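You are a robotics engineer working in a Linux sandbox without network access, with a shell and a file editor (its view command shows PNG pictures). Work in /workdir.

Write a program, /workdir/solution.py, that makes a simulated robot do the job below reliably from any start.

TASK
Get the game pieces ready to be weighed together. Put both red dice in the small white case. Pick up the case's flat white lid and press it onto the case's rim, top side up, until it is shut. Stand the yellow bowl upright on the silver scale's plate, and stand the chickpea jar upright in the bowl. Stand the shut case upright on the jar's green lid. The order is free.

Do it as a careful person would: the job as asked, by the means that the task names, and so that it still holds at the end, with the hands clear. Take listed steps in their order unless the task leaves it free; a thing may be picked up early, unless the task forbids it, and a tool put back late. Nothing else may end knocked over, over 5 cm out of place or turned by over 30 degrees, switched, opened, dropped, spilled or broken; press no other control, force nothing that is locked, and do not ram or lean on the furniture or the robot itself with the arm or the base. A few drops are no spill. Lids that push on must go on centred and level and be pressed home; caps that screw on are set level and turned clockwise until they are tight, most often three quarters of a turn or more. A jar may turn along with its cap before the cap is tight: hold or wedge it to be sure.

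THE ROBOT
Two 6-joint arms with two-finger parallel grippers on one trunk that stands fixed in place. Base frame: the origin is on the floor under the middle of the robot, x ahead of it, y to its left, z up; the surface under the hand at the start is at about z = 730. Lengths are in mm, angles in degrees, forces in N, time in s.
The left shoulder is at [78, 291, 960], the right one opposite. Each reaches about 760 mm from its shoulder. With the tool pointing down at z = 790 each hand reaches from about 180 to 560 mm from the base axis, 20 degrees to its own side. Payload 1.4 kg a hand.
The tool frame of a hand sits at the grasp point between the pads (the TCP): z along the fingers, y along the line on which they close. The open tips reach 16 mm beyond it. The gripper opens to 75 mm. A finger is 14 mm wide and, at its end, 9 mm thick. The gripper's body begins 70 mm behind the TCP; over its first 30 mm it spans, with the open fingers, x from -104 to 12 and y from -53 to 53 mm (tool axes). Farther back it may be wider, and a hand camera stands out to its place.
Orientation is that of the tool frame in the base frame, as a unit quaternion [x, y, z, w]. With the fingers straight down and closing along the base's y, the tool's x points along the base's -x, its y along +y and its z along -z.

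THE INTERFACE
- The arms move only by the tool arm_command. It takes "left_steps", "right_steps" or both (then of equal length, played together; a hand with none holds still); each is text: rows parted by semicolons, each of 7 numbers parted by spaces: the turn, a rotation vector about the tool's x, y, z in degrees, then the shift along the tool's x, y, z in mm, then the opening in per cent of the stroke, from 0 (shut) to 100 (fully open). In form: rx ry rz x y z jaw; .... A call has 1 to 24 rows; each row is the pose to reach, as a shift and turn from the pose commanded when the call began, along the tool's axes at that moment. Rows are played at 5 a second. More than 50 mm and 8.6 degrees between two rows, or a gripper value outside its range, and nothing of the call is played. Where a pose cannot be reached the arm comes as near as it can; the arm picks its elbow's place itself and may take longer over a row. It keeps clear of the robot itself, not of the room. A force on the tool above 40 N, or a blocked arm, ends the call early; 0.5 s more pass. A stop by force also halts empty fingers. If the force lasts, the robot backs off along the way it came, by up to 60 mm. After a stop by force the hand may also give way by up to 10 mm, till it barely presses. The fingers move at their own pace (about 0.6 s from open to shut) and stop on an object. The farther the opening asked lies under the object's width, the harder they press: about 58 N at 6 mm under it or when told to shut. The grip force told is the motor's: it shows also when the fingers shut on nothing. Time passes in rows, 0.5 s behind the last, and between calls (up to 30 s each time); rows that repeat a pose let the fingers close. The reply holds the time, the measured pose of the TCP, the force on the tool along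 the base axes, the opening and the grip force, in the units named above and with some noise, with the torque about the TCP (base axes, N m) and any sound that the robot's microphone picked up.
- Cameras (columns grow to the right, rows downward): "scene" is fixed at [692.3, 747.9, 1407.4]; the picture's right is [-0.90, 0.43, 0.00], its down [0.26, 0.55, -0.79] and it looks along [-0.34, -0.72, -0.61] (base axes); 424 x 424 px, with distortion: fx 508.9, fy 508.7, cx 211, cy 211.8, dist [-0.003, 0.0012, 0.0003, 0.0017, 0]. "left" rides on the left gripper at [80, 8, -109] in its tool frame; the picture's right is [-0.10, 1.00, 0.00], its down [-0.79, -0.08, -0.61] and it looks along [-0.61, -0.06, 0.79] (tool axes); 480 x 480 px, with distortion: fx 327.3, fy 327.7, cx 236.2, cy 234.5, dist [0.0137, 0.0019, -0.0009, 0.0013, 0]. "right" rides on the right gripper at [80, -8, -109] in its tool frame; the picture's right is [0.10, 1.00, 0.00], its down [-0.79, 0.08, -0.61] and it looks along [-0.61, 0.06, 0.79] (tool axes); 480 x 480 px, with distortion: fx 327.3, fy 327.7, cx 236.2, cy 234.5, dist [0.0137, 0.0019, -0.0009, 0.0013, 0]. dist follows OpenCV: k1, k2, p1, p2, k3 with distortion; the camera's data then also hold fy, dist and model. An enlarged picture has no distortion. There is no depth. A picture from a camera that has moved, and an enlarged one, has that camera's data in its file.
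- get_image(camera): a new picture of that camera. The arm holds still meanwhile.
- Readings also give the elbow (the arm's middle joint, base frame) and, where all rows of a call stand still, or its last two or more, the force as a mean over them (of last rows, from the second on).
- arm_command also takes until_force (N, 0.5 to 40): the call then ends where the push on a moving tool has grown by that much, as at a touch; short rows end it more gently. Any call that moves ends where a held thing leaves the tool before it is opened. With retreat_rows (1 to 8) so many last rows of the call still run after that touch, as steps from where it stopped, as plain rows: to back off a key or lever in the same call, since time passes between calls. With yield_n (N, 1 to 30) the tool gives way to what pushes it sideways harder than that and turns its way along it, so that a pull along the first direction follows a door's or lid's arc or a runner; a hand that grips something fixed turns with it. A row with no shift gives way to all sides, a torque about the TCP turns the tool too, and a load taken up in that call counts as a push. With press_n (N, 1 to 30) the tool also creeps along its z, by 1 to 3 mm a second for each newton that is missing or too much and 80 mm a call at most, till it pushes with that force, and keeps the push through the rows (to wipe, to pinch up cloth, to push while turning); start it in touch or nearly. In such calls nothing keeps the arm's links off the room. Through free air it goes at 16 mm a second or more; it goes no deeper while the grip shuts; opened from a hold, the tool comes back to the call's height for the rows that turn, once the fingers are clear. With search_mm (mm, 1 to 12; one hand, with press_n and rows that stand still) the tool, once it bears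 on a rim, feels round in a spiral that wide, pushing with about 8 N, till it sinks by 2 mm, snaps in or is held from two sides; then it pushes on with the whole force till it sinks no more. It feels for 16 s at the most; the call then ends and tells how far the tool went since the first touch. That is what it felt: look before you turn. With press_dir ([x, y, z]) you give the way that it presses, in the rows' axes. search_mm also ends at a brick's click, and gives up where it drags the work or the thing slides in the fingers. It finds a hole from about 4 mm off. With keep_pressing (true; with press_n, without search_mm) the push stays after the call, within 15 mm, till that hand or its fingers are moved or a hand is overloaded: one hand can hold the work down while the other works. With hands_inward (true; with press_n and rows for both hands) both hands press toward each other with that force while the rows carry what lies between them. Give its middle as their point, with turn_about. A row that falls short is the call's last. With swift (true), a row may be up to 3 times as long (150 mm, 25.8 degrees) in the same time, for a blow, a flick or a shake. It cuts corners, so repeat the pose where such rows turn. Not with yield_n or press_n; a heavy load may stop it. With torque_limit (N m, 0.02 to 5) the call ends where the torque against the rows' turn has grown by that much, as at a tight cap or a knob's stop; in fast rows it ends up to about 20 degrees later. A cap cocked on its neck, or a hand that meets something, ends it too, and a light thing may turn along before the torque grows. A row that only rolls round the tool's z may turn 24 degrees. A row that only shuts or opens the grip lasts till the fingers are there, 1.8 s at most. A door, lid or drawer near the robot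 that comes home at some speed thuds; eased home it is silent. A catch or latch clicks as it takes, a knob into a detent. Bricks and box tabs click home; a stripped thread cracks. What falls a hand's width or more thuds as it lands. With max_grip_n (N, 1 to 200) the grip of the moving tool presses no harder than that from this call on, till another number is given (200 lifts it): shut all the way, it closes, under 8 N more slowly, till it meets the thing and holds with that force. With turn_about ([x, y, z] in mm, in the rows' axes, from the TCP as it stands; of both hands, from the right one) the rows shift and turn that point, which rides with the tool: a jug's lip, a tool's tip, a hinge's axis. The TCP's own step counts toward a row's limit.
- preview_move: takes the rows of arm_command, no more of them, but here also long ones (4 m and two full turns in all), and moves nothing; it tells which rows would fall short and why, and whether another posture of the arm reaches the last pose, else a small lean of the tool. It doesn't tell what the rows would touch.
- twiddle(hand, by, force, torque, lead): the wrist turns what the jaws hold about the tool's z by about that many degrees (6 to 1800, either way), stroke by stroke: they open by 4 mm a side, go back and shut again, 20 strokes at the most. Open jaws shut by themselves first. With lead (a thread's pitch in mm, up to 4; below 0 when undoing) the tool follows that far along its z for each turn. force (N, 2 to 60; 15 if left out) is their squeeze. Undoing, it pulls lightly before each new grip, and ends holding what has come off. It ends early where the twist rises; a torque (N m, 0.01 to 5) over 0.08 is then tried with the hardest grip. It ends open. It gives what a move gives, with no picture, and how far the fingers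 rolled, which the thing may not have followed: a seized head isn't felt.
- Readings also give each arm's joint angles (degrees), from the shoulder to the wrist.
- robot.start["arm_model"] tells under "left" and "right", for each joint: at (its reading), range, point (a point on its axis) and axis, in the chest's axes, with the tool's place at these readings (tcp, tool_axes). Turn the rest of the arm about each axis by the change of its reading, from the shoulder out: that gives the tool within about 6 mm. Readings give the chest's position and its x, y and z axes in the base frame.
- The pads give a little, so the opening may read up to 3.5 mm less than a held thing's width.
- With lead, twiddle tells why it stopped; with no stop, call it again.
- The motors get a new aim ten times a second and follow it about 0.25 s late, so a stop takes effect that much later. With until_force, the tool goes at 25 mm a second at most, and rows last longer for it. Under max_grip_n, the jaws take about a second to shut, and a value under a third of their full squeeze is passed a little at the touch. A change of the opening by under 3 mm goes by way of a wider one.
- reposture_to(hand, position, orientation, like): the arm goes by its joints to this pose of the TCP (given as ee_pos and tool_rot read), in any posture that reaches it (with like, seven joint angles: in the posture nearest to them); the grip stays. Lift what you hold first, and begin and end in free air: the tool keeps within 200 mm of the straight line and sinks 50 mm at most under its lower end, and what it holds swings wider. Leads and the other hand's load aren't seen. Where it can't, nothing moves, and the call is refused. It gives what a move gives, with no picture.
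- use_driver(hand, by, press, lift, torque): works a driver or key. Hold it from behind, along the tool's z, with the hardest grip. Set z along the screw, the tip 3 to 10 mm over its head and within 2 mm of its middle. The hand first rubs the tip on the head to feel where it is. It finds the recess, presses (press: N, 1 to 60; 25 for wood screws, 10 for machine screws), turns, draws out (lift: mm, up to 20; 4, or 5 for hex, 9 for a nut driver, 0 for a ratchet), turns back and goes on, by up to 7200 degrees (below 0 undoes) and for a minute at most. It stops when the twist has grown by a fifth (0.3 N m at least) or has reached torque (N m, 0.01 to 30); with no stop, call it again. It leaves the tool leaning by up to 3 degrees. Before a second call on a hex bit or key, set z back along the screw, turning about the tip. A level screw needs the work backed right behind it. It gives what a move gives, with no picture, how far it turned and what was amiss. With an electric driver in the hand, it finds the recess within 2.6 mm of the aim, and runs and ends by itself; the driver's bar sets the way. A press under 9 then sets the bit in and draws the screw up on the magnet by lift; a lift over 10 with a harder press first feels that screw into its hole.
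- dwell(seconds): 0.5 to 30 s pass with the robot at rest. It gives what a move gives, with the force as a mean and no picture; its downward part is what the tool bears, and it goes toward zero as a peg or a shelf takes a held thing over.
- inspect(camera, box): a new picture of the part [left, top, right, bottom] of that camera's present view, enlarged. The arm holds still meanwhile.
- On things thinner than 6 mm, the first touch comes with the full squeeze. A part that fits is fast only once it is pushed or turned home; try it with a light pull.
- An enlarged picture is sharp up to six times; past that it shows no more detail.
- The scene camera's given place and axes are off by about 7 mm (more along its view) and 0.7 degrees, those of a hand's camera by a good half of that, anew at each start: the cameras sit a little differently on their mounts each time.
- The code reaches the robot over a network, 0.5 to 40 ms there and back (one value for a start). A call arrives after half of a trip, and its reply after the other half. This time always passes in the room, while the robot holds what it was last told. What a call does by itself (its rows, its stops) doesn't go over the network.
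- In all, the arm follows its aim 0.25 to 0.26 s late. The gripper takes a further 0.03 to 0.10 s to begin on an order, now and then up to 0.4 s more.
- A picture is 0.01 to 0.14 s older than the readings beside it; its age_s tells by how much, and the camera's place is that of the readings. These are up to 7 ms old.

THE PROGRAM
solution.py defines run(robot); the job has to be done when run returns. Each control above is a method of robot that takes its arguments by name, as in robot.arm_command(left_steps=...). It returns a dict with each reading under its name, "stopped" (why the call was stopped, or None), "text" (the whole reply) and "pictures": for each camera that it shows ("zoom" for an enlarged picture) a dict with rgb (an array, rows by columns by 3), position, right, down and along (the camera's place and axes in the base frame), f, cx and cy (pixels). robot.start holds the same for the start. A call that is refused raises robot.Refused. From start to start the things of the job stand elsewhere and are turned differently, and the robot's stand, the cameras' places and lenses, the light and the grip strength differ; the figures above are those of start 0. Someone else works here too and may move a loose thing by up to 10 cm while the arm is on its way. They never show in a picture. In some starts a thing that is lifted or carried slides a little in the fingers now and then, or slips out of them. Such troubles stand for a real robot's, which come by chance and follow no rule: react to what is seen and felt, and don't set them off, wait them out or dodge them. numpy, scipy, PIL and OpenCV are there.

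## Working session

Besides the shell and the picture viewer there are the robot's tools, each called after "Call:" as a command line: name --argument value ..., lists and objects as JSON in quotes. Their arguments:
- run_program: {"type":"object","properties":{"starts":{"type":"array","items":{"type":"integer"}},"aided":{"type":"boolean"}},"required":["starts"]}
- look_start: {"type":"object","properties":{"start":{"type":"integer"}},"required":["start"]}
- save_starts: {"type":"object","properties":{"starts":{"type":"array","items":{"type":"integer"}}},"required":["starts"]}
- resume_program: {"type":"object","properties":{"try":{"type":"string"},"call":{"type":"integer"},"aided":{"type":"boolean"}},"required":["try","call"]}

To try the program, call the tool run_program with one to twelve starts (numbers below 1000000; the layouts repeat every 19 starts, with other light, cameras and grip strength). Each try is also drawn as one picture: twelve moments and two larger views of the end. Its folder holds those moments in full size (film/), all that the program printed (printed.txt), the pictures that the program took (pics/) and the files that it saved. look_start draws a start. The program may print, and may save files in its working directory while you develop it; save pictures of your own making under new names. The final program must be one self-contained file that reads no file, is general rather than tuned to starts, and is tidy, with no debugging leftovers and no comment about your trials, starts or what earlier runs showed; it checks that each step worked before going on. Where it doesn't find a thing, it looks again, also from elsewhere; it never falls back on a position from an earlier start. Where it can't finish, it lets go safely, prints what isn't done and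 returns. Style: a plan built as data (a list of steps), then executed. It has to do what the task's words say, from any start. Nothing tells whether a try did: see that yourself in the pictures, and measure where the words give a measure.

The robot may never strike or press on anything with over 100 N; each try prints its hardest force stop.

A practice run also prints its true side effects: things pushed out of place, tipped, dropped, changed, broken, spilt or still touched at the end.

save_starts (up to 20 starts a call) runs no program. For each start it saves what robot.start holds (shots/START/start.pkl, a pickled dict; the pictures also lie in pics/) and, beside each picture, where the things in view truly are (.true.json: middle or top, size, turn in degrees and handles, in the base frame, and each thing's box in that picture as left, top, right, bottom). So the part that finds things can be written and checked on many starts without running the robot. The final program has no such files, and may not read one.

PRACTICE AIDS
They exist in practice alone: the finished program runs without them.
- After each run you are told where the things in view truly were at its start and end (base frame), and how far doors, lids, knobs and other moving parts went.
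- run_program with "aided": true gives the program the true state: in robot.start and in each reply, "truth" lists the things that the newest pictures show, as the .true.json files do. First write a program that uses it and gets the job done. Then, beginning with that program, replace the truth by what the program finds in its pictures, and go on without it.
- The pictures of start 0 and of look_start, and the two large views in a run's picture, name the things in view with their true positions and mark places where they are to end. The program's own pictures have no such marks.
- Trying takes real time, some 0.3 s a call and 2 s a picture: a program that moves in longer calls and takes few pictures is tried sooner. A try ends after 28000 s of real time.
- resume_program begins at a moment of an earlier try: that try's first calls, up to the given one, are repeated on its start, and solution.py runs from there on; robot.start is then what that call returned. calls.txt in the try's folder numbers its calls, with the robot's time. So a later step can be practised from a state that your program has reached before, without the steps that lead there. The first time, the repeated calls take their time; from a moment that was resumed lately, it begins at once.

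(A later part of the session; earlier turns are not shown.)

```bash
cd /workdir; ls; wc -l src/*.py
```

```text
dev
pics
runs
shots
solution.py
src
start0
tab.py
  137 src/10_geometry.py
   91 src/20_shapes.py
  261 src/30_vision.py
   88 src/40_chain.py
  267 src/50_belief.py
  237 src/60_arm.py
  109 src/70_eyes.py
   45 src/75_grips.py
  335 src/80_job.py
  129 src/90_plan.py
 1699 total
```

```bash
cd /workdir; cat src/10_geometry.py src/20_shapes.py
```

```text
"""Put two dice in a case, shut it, and stack bowl, jar and case on a kitchen scale.

Lengths are in mm and angles in degrees; a pose is a 4 x 4 matrix in the base frame.
"""
import copy
import itertools
from collections import namedtuple

import cv2
import numpy as np
from scipy.spatial import ConvexHull
from scipy.spatial.transform import Rotation

# ---------------------------------------------------------------- geometry

UP = np.array([0.0, 0.0, 1.0])
SIDES = {"left": 1, "right": -1}
TABLE = 730.0


def pose(rotation=None, place=(0, 0, 0)):
    result = np.eye(4)
    if rotation is not None:
        result[:3, :3] = rotation
    result[:3, 3] = place
    return result


def inverse(frame):
    return pose(frame[:3, :3].T, -frame[:3, :3].T @ frame[:3, 3])


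def apply(frame, points):
    return np.asarray(points, float) @ frame[:3, :3].T + frame[:3, 3]


def turn(vector):
    return cv2.Rodrigues(np.radians(np.asarray(vector, float)))[0]


def unturn(rotation):
    return np.degrees(Rotation.from_matrix(rotation).as_rotvec())


def nudged(frame, twist):
    """The frame shifted by twist[:3] and turned about its origin by twist[3:]."""
    return pose(turn(twist[3:]) @ frame[:3, :3], frame[:3, 3] + twist[:3])


def shifted(frame, shift):
    return pose(frame[:3, :3], frame[:3, 3] + shift)


def twist_between(start, end):
    return np.r_[end[:3, 3] - start[:3, 3], unturn(end[:3, :3] @ start[:3, :3].T)]


def lever(arm):
    """Carries a small twist from a point to another that lies `arm` away."""
    x, y, z = np.radians(arm)
    result = np.eye(6)
    result[:3, 3:] = [[0, z, -y], [-z, 0, x], [y, -x, 0]]
    return result


def both(rotation):
    return np.kron(np.eye(2), rotation)


def upright(place, yaw):
    return pose(turn(UP * yaw), place)


def heading(vector):
    return np.degrees(np.arctan2(vector[1], vector[0]))


def wrapped(angle, period=360):
    return (angle + period / 2) % period - period / 2


def tilt(frame):
    return np.degrees(np.arccos(np.clip(frame[2, 2], -1, 1)))


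def norm(vector):
    return float(np.linalg.norm(vector))


def tool_pose(place, azimuth, pitch):
    """Fingers closing level, pointing along `azimuth` and `pitch` below the horizon."""
    return pose(turn(UP * azimuth) @ turn([0, 90 + pitch, 0]), place)


def ring(a, b, radius, z, x=0.0, y=0.0, steps=7):
    """A level rectangle with half sides a and b and rounded corners."""
    angle = np.radians((np.arange(4)[:, None] * 90 + np.linspace(0, 90, steps)).ravel())
    sx, sy = np.repeat([1, -1, -1, 1], steps), np.repeat([1, 1, -1, -1], steps)
    return np.c_[x + sx * (a - radius) + radius * np.cos(angle),
                 y + sy * (b - radius) + radius * np.sin(angle), np.full(4 * steps, float(z))]


def circle(radius, z, x=0.0, y=0.0, steps=48):
    angle = np.arange(steps) * 2 * np.pi / steps
    return np.c_[x + radius * np.cos(angle), y + radius * np.sin(angle), np.full(steps, float(z))]


def box(xs, ys, zs):
    return np.array([[x, y, z] for x in xs for y in ys for z in zs], float)


def skin(corners, spacing):
    """Points all over a body with eight corners, given in the order of `box`."""
    grid = corners.reshape(2, 2, 2, 3)
    for axis in range(3):
        first, last = np.take(grid, 0, axis), np.take(grid, 1, axis)
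        grid = np.linspace(first, last, int(np.abs(last - first).max() // spacing) + 2, axis=axis)
    outside = np.ones(grid.shape[:3], bool)
    outside[1:-1, 1:-1, 1:-1] = False
    return grid[outside]


def planes_of(*points):
    return np.unique(ConvexHull(np.vstack(points)).equations.round(4), axis=0)


def screened(planes, eye, points, shrink):
    """Which points a convex body, shrunk by some mm, hides from the eye."""
    near = planes[:, :3] @ eye + planes[:, 3] + shrink
    far = points @ planes[:, :3].T + planes[:, 3] + shrink
    with np.errstate(divide="ignore", invalid="ignore"):
        cut = near / (near - far)
    enters = np.where(near > 0, np.where(far < 0, cut, 2), 0).max(1)
    leaves = np.where((near <= 0) & (far > 0), cut, 1).min(1)
    return enters < leaves


# ---------------------------------------------------------------- shapes

# An edge to look for. kind: "solid" is the outline of the points' hull, "face" a loop on an
# upward face, "brow" the near half of such a loop and "line" an open line. sign: 1 where the
# colour is stronger inside, -1 where it is weaker, 0 where it may be either, 2 for a groove.
Edge = namedtuple("Edge", "kind points colour sign")
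Shape = namedtuple("Shape", "edges hulls radius height period")

CASE_HEIGHT, LID_HEIGHT, JAR_HEIGHT, BOWL_HEIGHT, SCALE_HEIGHT = 71.0, 9.5, 111.0, 56.0, 18.0
LID_SEAT = 65.0          # height of a shut lid's lower edge over the case's foot
BOWL_RADIUS, BOWL_FLOOR = 69.4, 7.0
PLATE_MIDDLE = np.array([0.0, 17.5, SCALE_HEIGHT])


def lid_edges(z):
    skirt = np.vstack([ring(27.1, 19.0, 10.4, z), ring(27.6, 19.5, 10.9, z + 1),
                       ring(27.6, 19.5, 10.9, z + 8), ring(27.3, 19.2, 10.4, z + 9.2)])
    return [Edge("solid", skirt, "grey", 0),
            Edge("brow", ring(27.6, 19.35, 10.4, z + LID_HEIGHT), "grey", 1),
            Edge("face", ring(20.35, 14.4, 8.3, z + 9.1), "grey", 2)]


def make_shapes():
    body = np.vstack([ring(22.1, 15.2, 8.2, 0), ring(23.1, 16.2, 9.2, 2), ring(23.1, 16.2, 9.2, 68)])
    collar = np.vstack([ring(24, 17, 9.5, 64.5), ring(24, 17, 9.5, CASE_HEIGHT - 0.3)])
    lid, shut = lid_edges(0), lid_edges(LID_SEAT)
    plate = np.vstack([ring(85, 110, 20, 10.2), ring(85, 110, 20, 17), ring(84.3, 109.4, 19, 18)])
    bowl = np.vstack([circle(r, z, steps=72) for r, z in
                      ((BOWL_RADIUS, BOWL_HEIGHT), (64.5, 40), (59.9, 25), (45, 12), (28, 0))])
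    cap = np.vstack([circle(27.5, 92.5), circle(28.6, 96), circle(28.6, 110), circle(28.2, JAR_HEIGHT)])
    glass = np.vstack([circle(30.8, 0), circle(33.8, 4), circle(33.8, 78)])
    die = np.vstack([box([-1, 1], [-1, 1], [-1, 1]) * (6.4 + 1.6 * axis) for axis in np.eye(3)]) + 8 * UP
    return {
        "case": Shape([Edge("face", ring(22, 15.45, 8.5, CASE_HEIGHT), "grey", -1),
                       Edge("brow", ring(23.7, 16.9, 9.5, CASE_HEIGHT), "grey", 1),
                       Edge("solid", body, "grey", 0)],
                      [planes_of(body), planes_of(collar)], 27, CASE_HEIGHT, 180),
        "lid": Shape(lid, [planes_of(lid[0].points)], 32, LID_HEIGHT, 180),
        "shut case": Shape(shut + [Edge("solid", body, "grey", 0)],
                           [planes_of(body), planes_of(shut[0].points)], 32, LID_SEAT + LID_HEIGHT, 180),
        "scale": Shape([Edge("solid", plate, "grey", 0),
                        Edge("face", ring(30.1, 12.1, 0.5, 18, -0.8, -85.7, 2), "green", 1),
                        Edge("face", circle(9.3, 20, 55.1, -86, 24), "grey", -1)],
                       [planes_of(plate)], 132, SCALE_HEIGHT, 360),
        "bowl": Shape([Edge("solid", bowl, "yellow", 1)], [planes_of(bowl[::3])], 70, BOWL_HEIGHT, 0),
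        "jar": Shape([Edge("solid", cap, "green", 1), Edge("brow", circle(28.2, JAR_HEIGHT), "grey", 1),
                      Edge("solid", glass, "grey", 0)],
                     [planes_of(cap[::2]), planes_of(glass[::2], circle(28, 90, steps=24))], 34, JAR_HEIGHT, 0),
        "die": Shape([Edge("solid", die, "dark red", 1)], [planes_of(die)], 11, 16, 90),
    }


SHAPES = make_shapes()

# The gripper in tool axes; a finger's y is counted from its pad.
FINGER_INNER = np.array([[-36, 0, -26], [-27, 0, -12], [-17, 0, 3], [-5, 0, 16], [3, 0, 17]], float)
FINGER_OUTER = np.array([[6, 2.2, 17], [6, 4, 6], [6, 7, -11], [6, 11, -23], [6, 17, -38]], float)
FINGER = [np.array([[7, 0, 17], [7, 3, 17], [-6, 0, 17], [-6, 3, 17], [7, 0, -11], [7, 7, -11],
                    [-27, 0, -11], [-27, 5, -11]], float),
          np.array([[7, 0, -11], [7, 7, -11], [-27, 0, -11], [-27, 5, -11], [8, 0, -62], [8, 26, -62],
                    [-60, 0, -62], [-60, 10, -62]], float)]
PALM = box([-104, 13], [-56, 56], [-104, -63])
WRIST = box([-80, -10], [-35, 35], [-275, -104])
HAND_CAMERA = box([55, 102], [-26, 26], [-135, -92])
FINGER_HULLS = {sign: [planes_of(part * [1, sign, 1]) for part in FINGER] for sign in (-1, 1)}
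PALM_HULL, WRIST_HULL, CAMERA_HULL = planes_of(PALM), planes_of(WRIST), planes_of(HAND_CAMERA)
LINK_HULL = planes_of(box([-38, 38], [-38, 38], [-30, 295]))
# The beam that carries the shoulders, and the parts of a hand that the robot keeps away from it.
BEAM_FRONT, BEAM_TOP, BEAM_MARGIN = 160.0, 855.0, 12.0
HAND_OUTLINE = np.vstack([skin(box([-90, 8], [-53, 53], [-107, -45]), 25), skin(WRIST, 40),
                          skin(box([30, 88], [-16, 16], [-130, -110]), 30), box([-8, 8], [-35, 35], [-15, 16])])


def beam_gap(points):
    ahead, above = points[:, 0] - BEAM_FRONT, points[:, 2] - BEAM_TOP
    return np.where((ahead > 0) & (above > 0), np.hypot(ahead, above), np.maximum(ahead, above)).min()


def open_fingers(opening):
    """The outlines of both fingers as their own camera sees them, dark on a lighter ground."""
    line = np.vstack([FINGER_INNER, FINGER_OUTER]) + [0, opening / 2, 0]
    return Shape([Edge("line", line, "grey", -1), Edge("line", (line * [1, -1, 1])[::-1], "grey", -1)],
                 [], 50, 0, 0)


def hand_skin(opening):
    """Points on a hand, and the gap that each has to keep beyond the fingers' own."""
    fingers = np.vstack([skin(FINGER[0], 9), skin(FINGER[1], 15)]) + [0, opening / 2, 0]
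    body = np.vstack([skin(PALM, 26), skin(WRIST, 30), skin(HAND_CAMERA, 20)])
    points = np.vstack([fingers, fingers * [1, -1, 1], body])
    return points, np.clip((5 - points[:, 2]) / 8, 0, 10)
```

```bash
cd /workdir; cat src/60_arm.py
```

```text
# ---------------------------------------------------------------- moving an arm

FULL_OPENING = 75.0
SLANT = tool_pose([0, 0, 0], 0, 60)[:3, :3]
CLEAR_HEIGHT, SHOULDER_RADIUS = 1000.0, 105.0
RAISED_CHANGES = sorted(itertools.product([30, 60, *range(0, -200, -15)], [0, -10, -20, -30, -45]),
                        key=lambda change: abs(change[0]) - 8 * change[1])
SOUNDS = ("snap",)
BEARING = 4.0            # N upward on the tool that friction alone does not give


class Trouble(Exception):
    """A move, a grip or a look did not go as planned."""


class Missing(Trouble):
    """A thing is to be seen from nowhere."""


class Room:
    """The table, the robot's beam and the things as obstacles for one hand and what it holds."""

    def __init__(self, belief, opening, load=None, skip=()):
        self.points, self.margins = hand_skin(opening)
        if load is not None:
            shape, frame = load
            carried = apply(frame, np.vstack([edge.points[::3] for edge in shape.edges]))
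            self.points = np.vstack([self.points, carried])
            self.margins = np.r_[self.margins, np.zeros(len(carried))]
        self.things = [(inverse(belief.pose(name)), thing.shape) for name, thing in belief.things.items()
                       if thing.frame is not None and not thing.holder and name not in skip]

    def clearance(self, points, margins):
        """How far some points keep from the things, beyond their margins."""
        least, margins = np.inf, np.broadcast_to(margins, len(points))
        for view, shape in self.things:
            local = apply(view, points)
            near = (np.hypot(local[:, 0], local[:, 1]) < shape.radius + 45) & (local[:, 2] < shape.height + 45)
            if near.any():
                for planes in shape.hulls:
                    outside = (local[near] @ planes[:, :3].T + planes[:, 3]).max(1)
                    least = min(least, (outside - margins[near]).min())
        return least

    def gap(self, hand, slack=0.0):
        """The least gap left at this pose of the hand; the table's and the beam's count for `slack` more."""
        points = apply(hand, self.points)
        return min((points[:, 2] - TABLE - self.margins).min() + slack, beam_gap(points) + slack,
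                   self.clearance(points, self.margins))


class Arm:
    """Brings one tool to true poses. `aim` is the pose last commanded, in the motors' own terms."""

    def __init__(self, robot, belief, side):
        self.robot, self.belief, self.side, self.chain = robot, belief, side, belief.chains[side]
        self.aim, self.opening, self.force = belief.readings[side], FULL_OPENING, np.zeros(3)
        self.load, self.heard = None, []

    def pose(self):
        return self.belief.pose(self.side)

    def width(self):
        return self.belief.openings[self.side]

    def holds(self, width):
        return abs(self.width() - width) < 5 and self.width() > 1.0

    def room(self, skip=()):
        load = None
        if self.load:
            load = self.belief.things[self.load].shape, inverse(self.pose()) @ self.belief.pose(self.load)
        return Room(self.belief, self.width(), load, skip)

    def polar(self, frame):
        """A pose as reach, bearing, height, yaw off the bearing, and lean."""
        offset = frame[:3, 3] - self.chain.points[0]
        bearing, yaw = heading(offset), heading(frame[:3, 1]) - 90
        lean = unturn(turn(-UP * yaw) @ frame[:3, :3] @ SLANT.T)
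        return np.r_[np.hypot(*offset[:2]), bearing, frame[2, 3], wrapped(yaw - bearing), lean]

    def framed(self, polar):
        reach, bearing, height, yaw = polar[:4]
        place = self.chain.points[0] + turn(UP * bearing) @ [reach, 0, 0]
        return pose(turn(UP * (bearing + yaw)) @ turn(polar[4:]) @ SLANT, [place[0], place[1], height])

    def reaches(self, frame, bend=14):
        """Whether the tool gets to a true pose, with the elbow still bent by so many degrees."""
        shift = self.belief.footings[self.side][:3] @ self.belief.state
        joints = self.chain.solve(shifted(frame, -shift))
        if joints is None or not bend < joints[2] < 160:
            return False
        joints = joints - self.belief.part((self.side, "offset"))
        if frame[0, 3] < 320 or joints[2] > 130:
            outline = apply(self.chain.pose(joints), HAND_OUTLINE)
            shoulder_gap = np.linalg.norm(outline - self.chain.points[0], axis=1).min() - SHOULDER_RADIUS
            if min(beam_gap(outline) - BEAM_MARGIN, shoulder_gap) < bend / 3:
                return False
        return self.chain.room(joints) > bend / 4

    def awkwardness(self, frame):
        reach, _, _, yaw = self.polar(frame)[:4]
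        return (yaw / 22) ** 2 + (max(0, reach - 420) / 40) ** 2 / 2 + (max(0, 260 - reach) / 30) ** 2

    def can_place(self, frame, rise, room, bend):
        return self.reaches(frame, bend) and self.reaches(shifted(frame, UP * rise), bend) and room.gap(frame, 10) > 5

    def between(self, start, end, step):
        """Poses from one to another that swing round the shoulder and keep a carried thing level."""
        first, last = self.polar(start), self.polar(end)
        change = last - first
        length = norm([change[0], np.radians(change[1]) * max(first[0], last[0]), change[2]])
        angle = abs(change[1] + change[3]) + norm(change[4:])
        count = int(max(length / step, angle / min(7.5, step / 4))) + 1
        return [self.framed(first + change * k / count) for k in range(1, count + 1)]

    def play(self, aims, **options):
        for first in range(0, len(aims), 24):
            part = aims[first:first + 24]
            steps = [inverse(self.aim) @ aim for aim in part]
            rows = [(*unturn(step[:3, :3]), *step[:3, 3], 100 * self.opening / FULL_OPENING) for step in steps]
            text = ";".join(" ".join(f"{value:.2f}" for value in row) for row in rows)
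            reply = self.robot.arm_command(**{self.side + "_steps": text}, **options)
            self.belief.read(reply)
            self.aim, self.force = part[-1], np.array(reply[self.side + "_ft_force"])
            self.heard += [sound for sound in SOUNDS if sound in str(reply.get("heard"))]
            debug.heard(reply)
            if reply["stopped"] or "out of reach" in reply["text"]:
                self.aim = self.belief.readings[self.side]
                raise Trouble(reply["stopped"] or "a pose is out of reach")

    def nudge(self, twist, step=8, rests=1):
        count = int(max(norm(twist[:3]) / step, norm(twist[3:]) / min(7.5, step / 2))) + 1
        aims = [nudged(self.aim, twist * k / count) for k in range(1, count + 1)]
        self.play(aims + aims[-1:] * rests)

    def miss(self, goal):
        """The twist by which the reading has to change for the tool to be at a true pose."""
        return twist_between(self.belief.readings[self.side], self.belief.reading_for(self.side, goal))

    def settle(self, goal, tolerance, step=8):
        """Corrects the aim until the tool rests within some mm of a pose; tells whether it does."""
        gain = 1.0
        for _ in range(9):
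            miss = self.miss(goal)
            if norm(miss[:3] * [1, 1, 0.7]) < tolerance and norm(miss[3:]) < 0.4 + 0.4 * tolerance:
                return True
            if self.force[2] > BEARING and miss[2] < 0:
                return False
            self.nudge(miss * gain, step)
            gain = 0.8
        return False

    def grip(self, opening):
        rows = 2 + int(abs(opening - self.width()) / 25)
        self.opening = opening
        self.play([self.aim] * rows)

    def route(self, goal, room):
        """Corner poses of a free way to a pose: straight there, or else over the obstacles."""
        start = self.pose()
        wanted = [min(20, room.gap(end) - 3) for end in (start, goal)]
        lowest = max(start[2, 3], goal[2, 3])
        for height in [None, *np.arange(lowest, 1130, 25)]:
            corners = [start, goal]
            if height is not None:
                corners[1:1] = [self.raised(start, height), self.raised(goal, height)]
            way = [frame for a, b in zip(corners, corners[1:]) for frame in self.between(a, b, 25)]
            ends = [[norm((frame - end)[:3, 3]) for end in (start, goal)] for frame in way]
            if all(room.gap(frame) > min(20, wanted[0] + a / 5, wanted[1] + b / 5) for frame, (a, b) in zip(way, ends)) \
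                    and all(self.reaches(frame, 6) for frame in way[1:]):
                return corners[1:]
        raise Trouble("there is no free way")

    def raised(self, frame, height):
        """The pose at another height, drawn in, put out or less steep as far as the arm demands."""
        polar = self.polar(frame)
        polar[2] = height
        for reach, lean in RAISED_CHANGES:
            result = self.framed(polar + [reach, 0, 0, 0, 0, lean, 0])
            if self.reaches(result, 20):
                return result
        return self.framed(polar)

    def follow(self, corners):
        """Passes through true poses in free air, keeping the lead that makes up for a load's weight."""
        lead = twist_between(self.belief.readings[self.side], self.aim) * (self.belief.payloads[self.side] > 0.1)
        aims = [self.aim]
        for corner in corners:
            aim = nudged(self.belief.reading_for(self.side, corner), lead)
            aims += self.between(aims[-1], aim, 28 if self.load else 45)
        self.play(aims[1:] + aims[-1:] * 2)

    def travel(self, goal):
        self.follow(self.route(goal, self.room()))

    def lower(self, goal):
        """Creeps down to a pose, correcting sideways, until it is there or something stops it."""
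        gaps = [-self.miss(goal)[2]]
        while gaps[-1] > 0.7 and self.force[2] < BEARING and len(gaps) < 25:
            if len(gaps) > 3 and gaps[-1] < 8 and gaps[-4] - gaps[-1] < 1.2:
                break
            step = 0.6 * self.miss(goal)
            step[2] = -np.clip(0.4 * gaps[-1], 2.5, 10)
            self.nudge(step, 4)
            gaps.append(-self.miss(goal)[2])
        debug("   lower", len(gaps), self.miss(goal), self.force)

    def bear(self, force, sound=None):
        """Presses straight down, harder and harder, up to a force or until a sound is heard."""
        start = self.belief.readings[self.side][2, 3]
        for _ in range(int(force / 2) + 6):
            if self.force[2] > force or sound in self.heard or self.belief.readings[self.side][2, 3] < start - 12:
                break
            aimed, lead = self.chain.solve(self.aim, True), self.chain.give(self.belief.joints[self.side], -2 * UP)
            self.nudge(twist_between(self.chain.pose(aimed), self.chain.pose(aimed + lead)), 5)
        debug("   bear", _, round(start - self.belief.readings[self.side][2, 3], 1), self.force, self.heard)

    def relax(self):
        """Aims at the pose that the tool has, so that it springs nowhere when the fingers move."""
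        self.nudge(twist_between(self.aim, self.belief.readings[self.side]), 10, 2)

    def lift_off(self):
        """Raises the fingertips just clear of what they touch."""
        self.relax()
        level = self.belief.readings[self.side]
        for _ in range(10):
            miss = twist_between(self.belief.readings[self.side], level)
            if miss[2] < -0.7:
                return
            self.nudge(np.r_[0.6 * miss[:2], 2.5, 0.6 * miss[3:]])

    def rise(self):
        """Goes straight up over all that stands on the table."""
        start = self.pose()
        if start[2, 3] < CLEAR_HEIGHT - 20:
            self.follow([self.raised(start, height) for height in np.linspace(start[2, 3], CLEAR_HEIGHT, 4)[1:]])
```

```bash
cd /workdir; cat src/75_grips.py src/80_job.py
```

```text
# ---------------------------------------------------------------- grips

# frame: the tool in the thing's axes; way: the direction of the approach in tool axes; depth: how
# far the tips pass the thing's top; width: what the shut fingers should read.
Grasp = namedtuple("Grasp", "frame way depth opening width cost")
PAD = np.array([-2.0, 0.0, 10.0])


def level_grasps(height, clearance, sides, pitches, spare, depth):
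    """Grips with the fingers closing level; `sides` lists each azimuth with the width across it."""
    result = []
    for azimuth, width, cost in sides:
        for pitch in pitches:
            frame = tool_pose([0, 0, 0], azimuth, pitch)
            frame = shifted(frame, UP * height - apply(frame, PAD))
            frame = shifted(frame, UP * max(0, clearance - apply(frame, FINGER[0])[:, 2].min()))
            result.append(Grasp(frame, UP, depth, min(width + spare, FULL_OPENING), width, cost + abs(90 - pitch) / 2))
    return result


def rim_grasps():
    """Grips on the bowl's wall, one finger inside, leaning along the rim by various angles."""
    result = []
    for azimuth in range(0, 360, 15):
        for flip in (0, 180):
            for lean in (0, 15, 30, 42, 52, 60):
                wall = pose(turn([-17, 0, 0]) @ turn([0, 0, flip]), [0, 63.0, 41.0])
                slope = tool_pose([0, 0, 0], 0, 90 - lean)
                frame = upright([0, 0, 0], azimuth) @ wall @ shifted(slope, -apply(slope, PAD))
                result.append(Grasp(frame, -slope[2, :3], 24, 42, 4, lean / 2))
    return result


STEEP, ANY_PITCH = (120, 110, 100, 90, 82, 74, 66, 58, 50), (110, 100, 90, 80, 70, 60, 50, 42, 35, 29, 23, 18)
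GRASPS = {
    "die": level_grasps(8, 4.0, [(a, 16, abs(wrapped(a, 90))) for a in range(0, 360, 15)], STEEP, 24, 15),
    "lid": level_grasps(4, 0.5, [(0, 39, 0), (180, 39, 0), (90, 55, 8), (270, 55, 8)], STEEP, 22, 10),
    "bowl": rim_grasps(),
    "jar": level_grasps(104, 0, [(a, 57, 0) for a in range(0, 360, 15)], ANY_PITCH, 30, 38),
    "shut case": level_grasps(58, 0, [(0, 39, 0), (180, 39, 0), (90, 55, 8), (270, 55, 8)], ANY_PITCH, 24, 38),
}


def backed(frame, way, distance):
    return frame @ pose(None, -distance * np.asarray(way))
# ---------------------------------------------------------------- the job

THINGS = {"bowl": "bowl", "jar": "jar", "scale": "scale", "case": "case", "lid": "lid", "die 1": "die", "die 2": "die"}
MASSES = {"bowl": 0.2, "jar": 0.35}
STAND_OFF = 45
FREE_IN_GRIP, GRIP_DOUBT = [1, 0, 1, 0, 1, 0], [2, 1, 2.5, 2.5, 3, 4]          # in tool axes
# Where a hand goes to look about: reach, bearing, azimuth (both toward its own side) and pitch.
OUTLOOKS = [(270, -10, -15, 70), (270, 10, 20, 88), (270, -25, -70, 88), (270, 20, 55, 70), (400, 0, 0, 75),
            (400, -20, -50, 70)]
# A place for a thing: what it stands on (None for the table), the poses on that which will do, and
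# how high above them the thing is brought in.
Seat = namedtuple("Seat", "support frames rise")


class Job:
    """Finds, fetches and sets down the things."""

    def __init__(self, robot):
        self.belief = Belief(robot.start, THINGS)
        self.eyes = Eyes(robot, self.belief)
        self.arms = {side: Arm(robot, self.belief, side) for side in SIDES}
        self.working, self.grasp, self.ground, self.failed = None, None, [], []
        self.heights = dict.fromkeys(THINGS, TABLE)
        for side in SIDES:
            self.belief.sight(self.eyes.views[side], side)

    # ---- finding things

    def park(self, arm):
        sign = SIDES[arm.side]
        arm.travel(tool_pose([260, 440 * sign, CLEAR_HEIGHT], 30 * sign, 80))

    def use(self, arm):
        """Makes way for one arm."""
        for other in self.arms.values():
            if other is not arm and self.working in (None, other):
                other.rise()
                self.park(other)
        self.working = arm

    def outlooks(self):
        """Yields new pictures from all cameras, then from one place after another."""
        first = [self.working.side] if self.working else []
        for camera in dict.fromkeys([*first, "scene", *SIDES]):
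            yield self.eyes.picture(camera)
        carrier = next((arm for arm in self.arms.values() if arm.load), None)
        for arm in self.arms.values():
            arm.rise()
            if arm is carrier:
                arm.travel(arm.framed(np.r_[380, 30 * SIDES[arm.side], arm.polar(arm.pose())[2], 0,
                                            arm.polar(arm.pose())[4:]]))
            else:
                self.park(arm)
        yield self.eyes.picture("scene")
        for arm in self.arms.values():
            sign = SIDES[arm.side]
            for reach, bearing, azimuth, pitch in OUTLOOKS if arm is not carrier else ():
                self.working = self.working if carrier else arm
                place = arm.framed(np.r_[reach, bearing * sign, CLEAR_HEIGHT, 0, 0, 0, 0])[:3, 3]
                arm.travel(tool_pose(place, azimuth * sign, pitch))
                yield self.eyes.picture(arm.side)
            if arm is not carrier:
                self.park(arm)

    def survey(self):
        """Finds all the things, and ties the hands' cameras to them."""
        self.find(THINGS, itertools.chain([self.eyes.views["scene"]], self.outlooks()))
        for side in SIDES:
            self.eyes.look(side)

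    def find(self, names, outlooks=None):
        """Searches for those of the things whose place is not known."""
        missing = [name for name in names if name not in self.belief.known()]
        outlooks = outlooks or self.outlooks()
        while missing:
            picture = next(outlooks, None)
            if picture is None:
                raise Missing("can't find the " + " and the ".join(missing))
            self.eyes.study(picture)
            for name in list(missing):
                if any(self.eyes.search(name, picture, height) for height in {TABLE, self.heights[name]}):
                    missing.remove(name)
                    self.heights[name] = self.belief.pose(name)[2, 3]
                    self.ground.append(self.belief.pose(name)[:2, 3])
                    debug("found", name, picture.camera, self.belief.pose(name)[:3, 3])

    def lose(self, name):
        self.belief.forget(name)
        raise Trouble(f"the {name} is not where it was")

    # ---- choosing an arm and a grip

    def goals(self, seat):
        support = self.belief.pose(seat.support) if seat.support else np.eye(4)
        return [support @ frame for frame in seat.frames]

    def placings(self, arm, local, seat):
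        """The hand's poses that bring a thing, held at `local`, to a seat; the easiest first."""
        grip, result = inverse(local), []
        for k, goal in enumerate(self.goals(seat)):
            hand = goal @ grip
            if abs(hand[2, 1] - grip[2, 1]) < 0.12:
                result.append((arm.awkwardness(hand) + tilt(seat.frames[k]) / 2, k, hand))
        return sorted(result, key=lambda placing: placing[:2])

    def misgivings(self, name, arm, grasp):
        """A cost on grips like those that have failed on this thing."""
        return 30 * sum(norm(twist_between(grasp.frame, frame)[3:]) < 25
                        for thing, side, frame in self.failed if (thing, side) == (name, arm.side))

    def choose(self, name, frame, seat):
        """The easiest arm and grip that take a thing from a pose to a seat, or None."""
        grasps = GRASPS[self.belief.things[name].kind]
        picks = [(grasp.cost + arm.awkwardness(frame @ grasp.frame) + self.misgivings(name, arm, grasp), arm, grasp)
                 for arm in self.arms.values() for grasp in grasps]
        picks = sorted((pick for pick in picks if pick[0] < 130), key=lambda pick: pick[0])
        rooms = {opening: [Room(self.belief, opening, None, skip) for skip in ([name], [name, seat.support])]
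                 for opening in {grasp.opening for grasp in grasps}}
        best = (np.inf, None)
        for (bend, strain), (cost, arm, grasp) in itertools.product(((36, 0), (22, 15), (12, 50)), picks):
            if cost + strain < best[0]:
                hand, (here, there) = frame @ grasp.frame, rooms[grasp.opening]
                start = backed(hand, grasp.way, grasp.depth + STAND_OFF)
                if all(arm.reaches(stop, bend) for stop in (hand, start, shifted(hand, 30 * UP))) \
                        and min(here.gap(hand, 10), here.gap(start, 10)) > 5:
                    for more, _, end in self.placings(arm, inverse(grasp.frame), seat)[:10]:
                        if cost + strain + more < best[0] and arm.can_place(end, seat.rise, there, bend):
                            best = (cost + strain + more, (arm, grasp))
        return best[1]

    def rests(self, name):
        """Yields free seats on the table, among the places where things have been seen to stand."""
        shape, outline = self.belief.things[name].shape, ConvexHull(self.ground, qhull_options="QJ").equations
        others = Room(self.belief, 0, None, [name])
        places = [np.array([x, y, TABLE]) for x in range(280, 640, 20) for y in range(-460, 480, 20)]
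        taken = []
        for place in sorted(places, key=lambda p: norm(p[:2] - [460, 0])):
            if (outline[:, :2] @ place[:2] + outline[:, 2]).max() < 10 - shape.radius / 2 \
                    and all(norm(place - other) > 60 for other in taken) \
                    and others.clearance(place + circle(shape.radius, 10, steps=16), 0) > 20 \
                    and others.clearance(place + circle(shape.radius / 2, 10, steps=8), 0) > 20:
                taken.append(place)
                if not shape.period:
                    yield Seat(None, [upright(place, yaw) for yaw in range(0, 360, 10)], 35)
                for yaw in range(0, shape.period, 45):
                    yield Seat(None, [upright(place, yaw + more) for more in range(0, 360, shape.period)], 35)

    # ---- fetching and setting down

    def fetch(self, name, seat):
        """Gets a thing into a hand that can bring it to a seat, by way of the table if need be."""
        self.find([name, seat.support])
        if self.belief.things[name].holder:
            return
        choice = self.choose(name, self.belief.pose(name), seat)
        if choice is None:
            for rest in itertools.islice(self.rests(name), 24):
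                first = self.choose(name, self.goals(rest)[0], seat) and self.choose(name, self.belief.pose(name), rest)
                if first:
                    self.pick(name, *first)
                    self.set_down(rest)
                    raise Trouble(f"the {name} needed another grip")
            raise Trouble(f"no grip takes the {name} to the {seat.support}")
        self.pick(name, *choice)

    def pick(self, name, arm, grasp):
        belief = self.belief
        debug("pick", name, arm.side, arm.polar(belief.pose(name) @ grasp.frame))
        self.use(arm)
        self.grasp = grasp

        def goal(distance):
            return backed(belief.pose(name) @ grasp.frame, grasp.way, distance)

        def aim():
            if not self.eyes.look(arm.side, name)[name]:
                self.failed.pop()
                self.lose(name)

        self.failed.append((name, arm.side, grasp.frame))
        arm.grip(grasp.opening)
        arm.travel(goal(grasp.depth + STAND_OFF))
        aim()
        arm.settle(goal(grasp.depth + 14), 3, 12)
        aim()
        arm.settle(goal(grasp.depth + 12), 2)
        arm.settle(goal(0), 1.5, 6)
        debug("  at grasp", arm.miss(goal(0)), arm.force)
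        debug.truth(name)
        if name == "lid":
            arm.bear(BEARING)
        if norm(arm.miss(goal(0))[:3]) > 9:
            raise Trouble(f"the fingers did not get round the {name}")
        if arm.force[2] > BEARING and grasp.depth < 20:
            belief.touch(arm.side, TABLE)
        if arm.force[2] > 3:
            arm.lift_off()
        arm.grip(0)
        debug("  width", arm.width())
        if not arm.holds(grasp.width):
            self.lose(name)
        planned = inverse(grasp.frame)
        slid = twist_between(planned, inverse(arm.pose()) @ belief.pose(name)) * FREE_IN_GRIP
        belief.put(name, arm.pose() @ nudged(planned, slid), GRIP_DOUBT, arm.side)
        arm.load, belief.payloads[arm.side] = name, MASSES.get(name, 0.0)
        lifted = shifted(arm.pose(), 35 * UP)
        arm.settle(lifted, 5)
        self.eyes.look(arm.side, name)
        debug.truth(name)
        if not arm.holds(grasp.width):
            raise Trouble(f"the {name} slipped out")
        self.failed.pop()

    def vantage(self, arm, name, around):
        """A pose near another, with the same lean, from which the hand's camera sees a thing well."""
        belief, room, saved = self.belief, arm.room(), self.belief.snapshot()
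        ahead = turn(UP * (heading(around[:3, 1]) - 90))
        shifts = [ahead @ [-back, side, up] for back in (0, 50, 100, 150) for side in (0, 55, -55, 110, -110)
                  for up in (0, 45)]
        best = (-1, around)
        for shift in sorted(shifts, key=norm):
            frame = shifted(around, shift)
            if best[0] < 0.6 - norm(shift) / 800 and arm.reaches(frame) and room.gap(frame) > 15:
                belief.suppose(arm.side, frame)
                merit = min(belief.share(self.eyes.views[arm.side], name), 0.6) - norm(shift) / 800
                best = max(best, (merit, frame), key=lambda b: b[0])
        belief.restore(saved)
        return best[1]

    def bring(self, seat):
        """Carries the held thing over a seat; gives a function for the hand's pose some mm above it."""
        belief, arm = self.belief, self.working
        name = arm.load

        def local():
            return inverse(arm.pose()) @ belief.pose(name)

        room = Room(belief, arm.width(), None, [seat.support])
        ways = [k for bend in (30, 10) for _, k, hand in self.placings(arm, local(), seat)
                if arm.can_place(hand, seat.rise, room, bend)]
        if not ways:
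            self.put_away()
            raise Trouble(f"the {name} can't get there as it is held")

        def goal(height):
            return shifted(self.goals(seat)[ways[0]] @ inverse(local()), UP * height)

        if seat.support:
            arm.travel(self.vantage(arm, seat.support, goal(seat.rise)))
            if not (self.eyes.look(arm.side, seat.support, name)[seat.support]
                    or self.eyes.look("scene", seat.support).get(seat.support)):
                self.lose(seat.support)
        arm.travel(goal(seat.rise))
        return goal

    def home_in(self, goal, seat, height, tolerance):
        """Settles the held thing some mm over its seat, by a fresh look at both."""
        arm = self.working
        names = [name for name in (seat.support, arm.load) if name]
        arm.settle(goal(height + 3), 2.5)
        verdicts = {**self.eyes.look("scene", *names), **{
            name: verdict for name, verdict in self.eyes.look(arm.side, *names).items() if verdict is not None}}
        if not arm.holds(self.grasp.width):
            raise Trouble(f"the {arm.load} slipped out")
        if verdicts.get(seat.support) == 0 and not self.eyes.look("scene", seat.support).get(seat.support):
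            arm.settle(goal(seat.rise), 5)
            self.lose(seat.support)
        arm.settle(goal(height), tolerance)
        debug.truth(*names)

    def let_go(self, opening):
        """Opens the hand, and gives the name and pose of what it held."""
        arm = self.working
        name, frame = arm.load, self.belief.pose(arm.load)
        arm.load, self.belief.payloads[arm.side] = None, 0.0
        self.belief.forget(name)
        arm.grip(opening)
        return name, frame

    def withdraw(self):
        arm, grasp = self.working, self.grasp
        start = arm.pose()
        arm.settle(backed(start, grasp.way, grasp.depth + 8), 6, 7)
        arm.settle(backed(start, grasp.way, grasp.depth + STAND_OFF), 15, 20)

    def set_down(self, seat):
        """Stands the held thing on a seat and draws the hand back."""
        arm, goal = self.working, self.bring(seat)
        self.home_in(goal, seat, 16, 1.5)
        arm.lower(goal(0))
        arm.bear(3)
        debug.truth(arm.load)
        if abs(arm.miss(goal(0))[2]) > 12:
            arm.settle(goal(seat.rise), 5)
            raise Trouble(f"the {arm.load} did not come down where it should")
        arm.relax()
        name, frame = self.let_go(self.grasp.opening)
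        self.heights[name] = self.goals(seat)[0][2, 3]
        self.belief.put(name, upright([*frame[:2, 3], self.heights[name]], heading(frame[:3, 0])), 4 * STANDING)
        self.withdraw()
        debug.truth(name)

    def put_away(self):
        """Stands the held thing on any free part of the table."""
        arm = self.working
        local, room = inverse(arm.pose()) @ self.belief.pose(arm.load), Room(self.belief, arm.width())
        for rest in self.rests(arm.load):
            if any(arm.can_place(hand, rest.rise, room, 30) for _, _, hand in self.placings(arm, local, rest)):
                return self.set_down(rest)
        raise Trouble(f"there is no room for the {arm.load}")

    def recover(self):
        """Frees an empty hand from wherever it was stopped."""
        arm = self.working
        if arm is None or arm.load and arm.holds(self.grasp.width):
            return
        arm.relax()
        if arm.load:
            self.let_go(arm.width())
        if arm.pose()[2, 3] < CLEAR_HEIGHT - 20:
            arm.grip(self.grasp.opening)
            self.withdraw()

    def confirm(self, name, support):
        """A thing's pose on its support as seen now, free to lean; it counts as lost if none shows it."""
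        belief, arm, frame = self.belief, self.working, self.belief.pose(name)
        belief.loosen(name, [2, 2, 1.5, 3, 3, 2])
        seen = self.eyes.look(arm.side, support, name)[name]
        seen = self.eyes.look("scene", support, name).get(name) or seen
        if not seen:
            arm.travel(self.vantage(arm, name, shifted(arm.pose(), 30 * UP)))
            seen = self.eyes.look(arm.side, support, name)[name]
        if not seen:
            self.lose(name)
        return inverse(belief.pose(support)) @ belief.pose(name)
```

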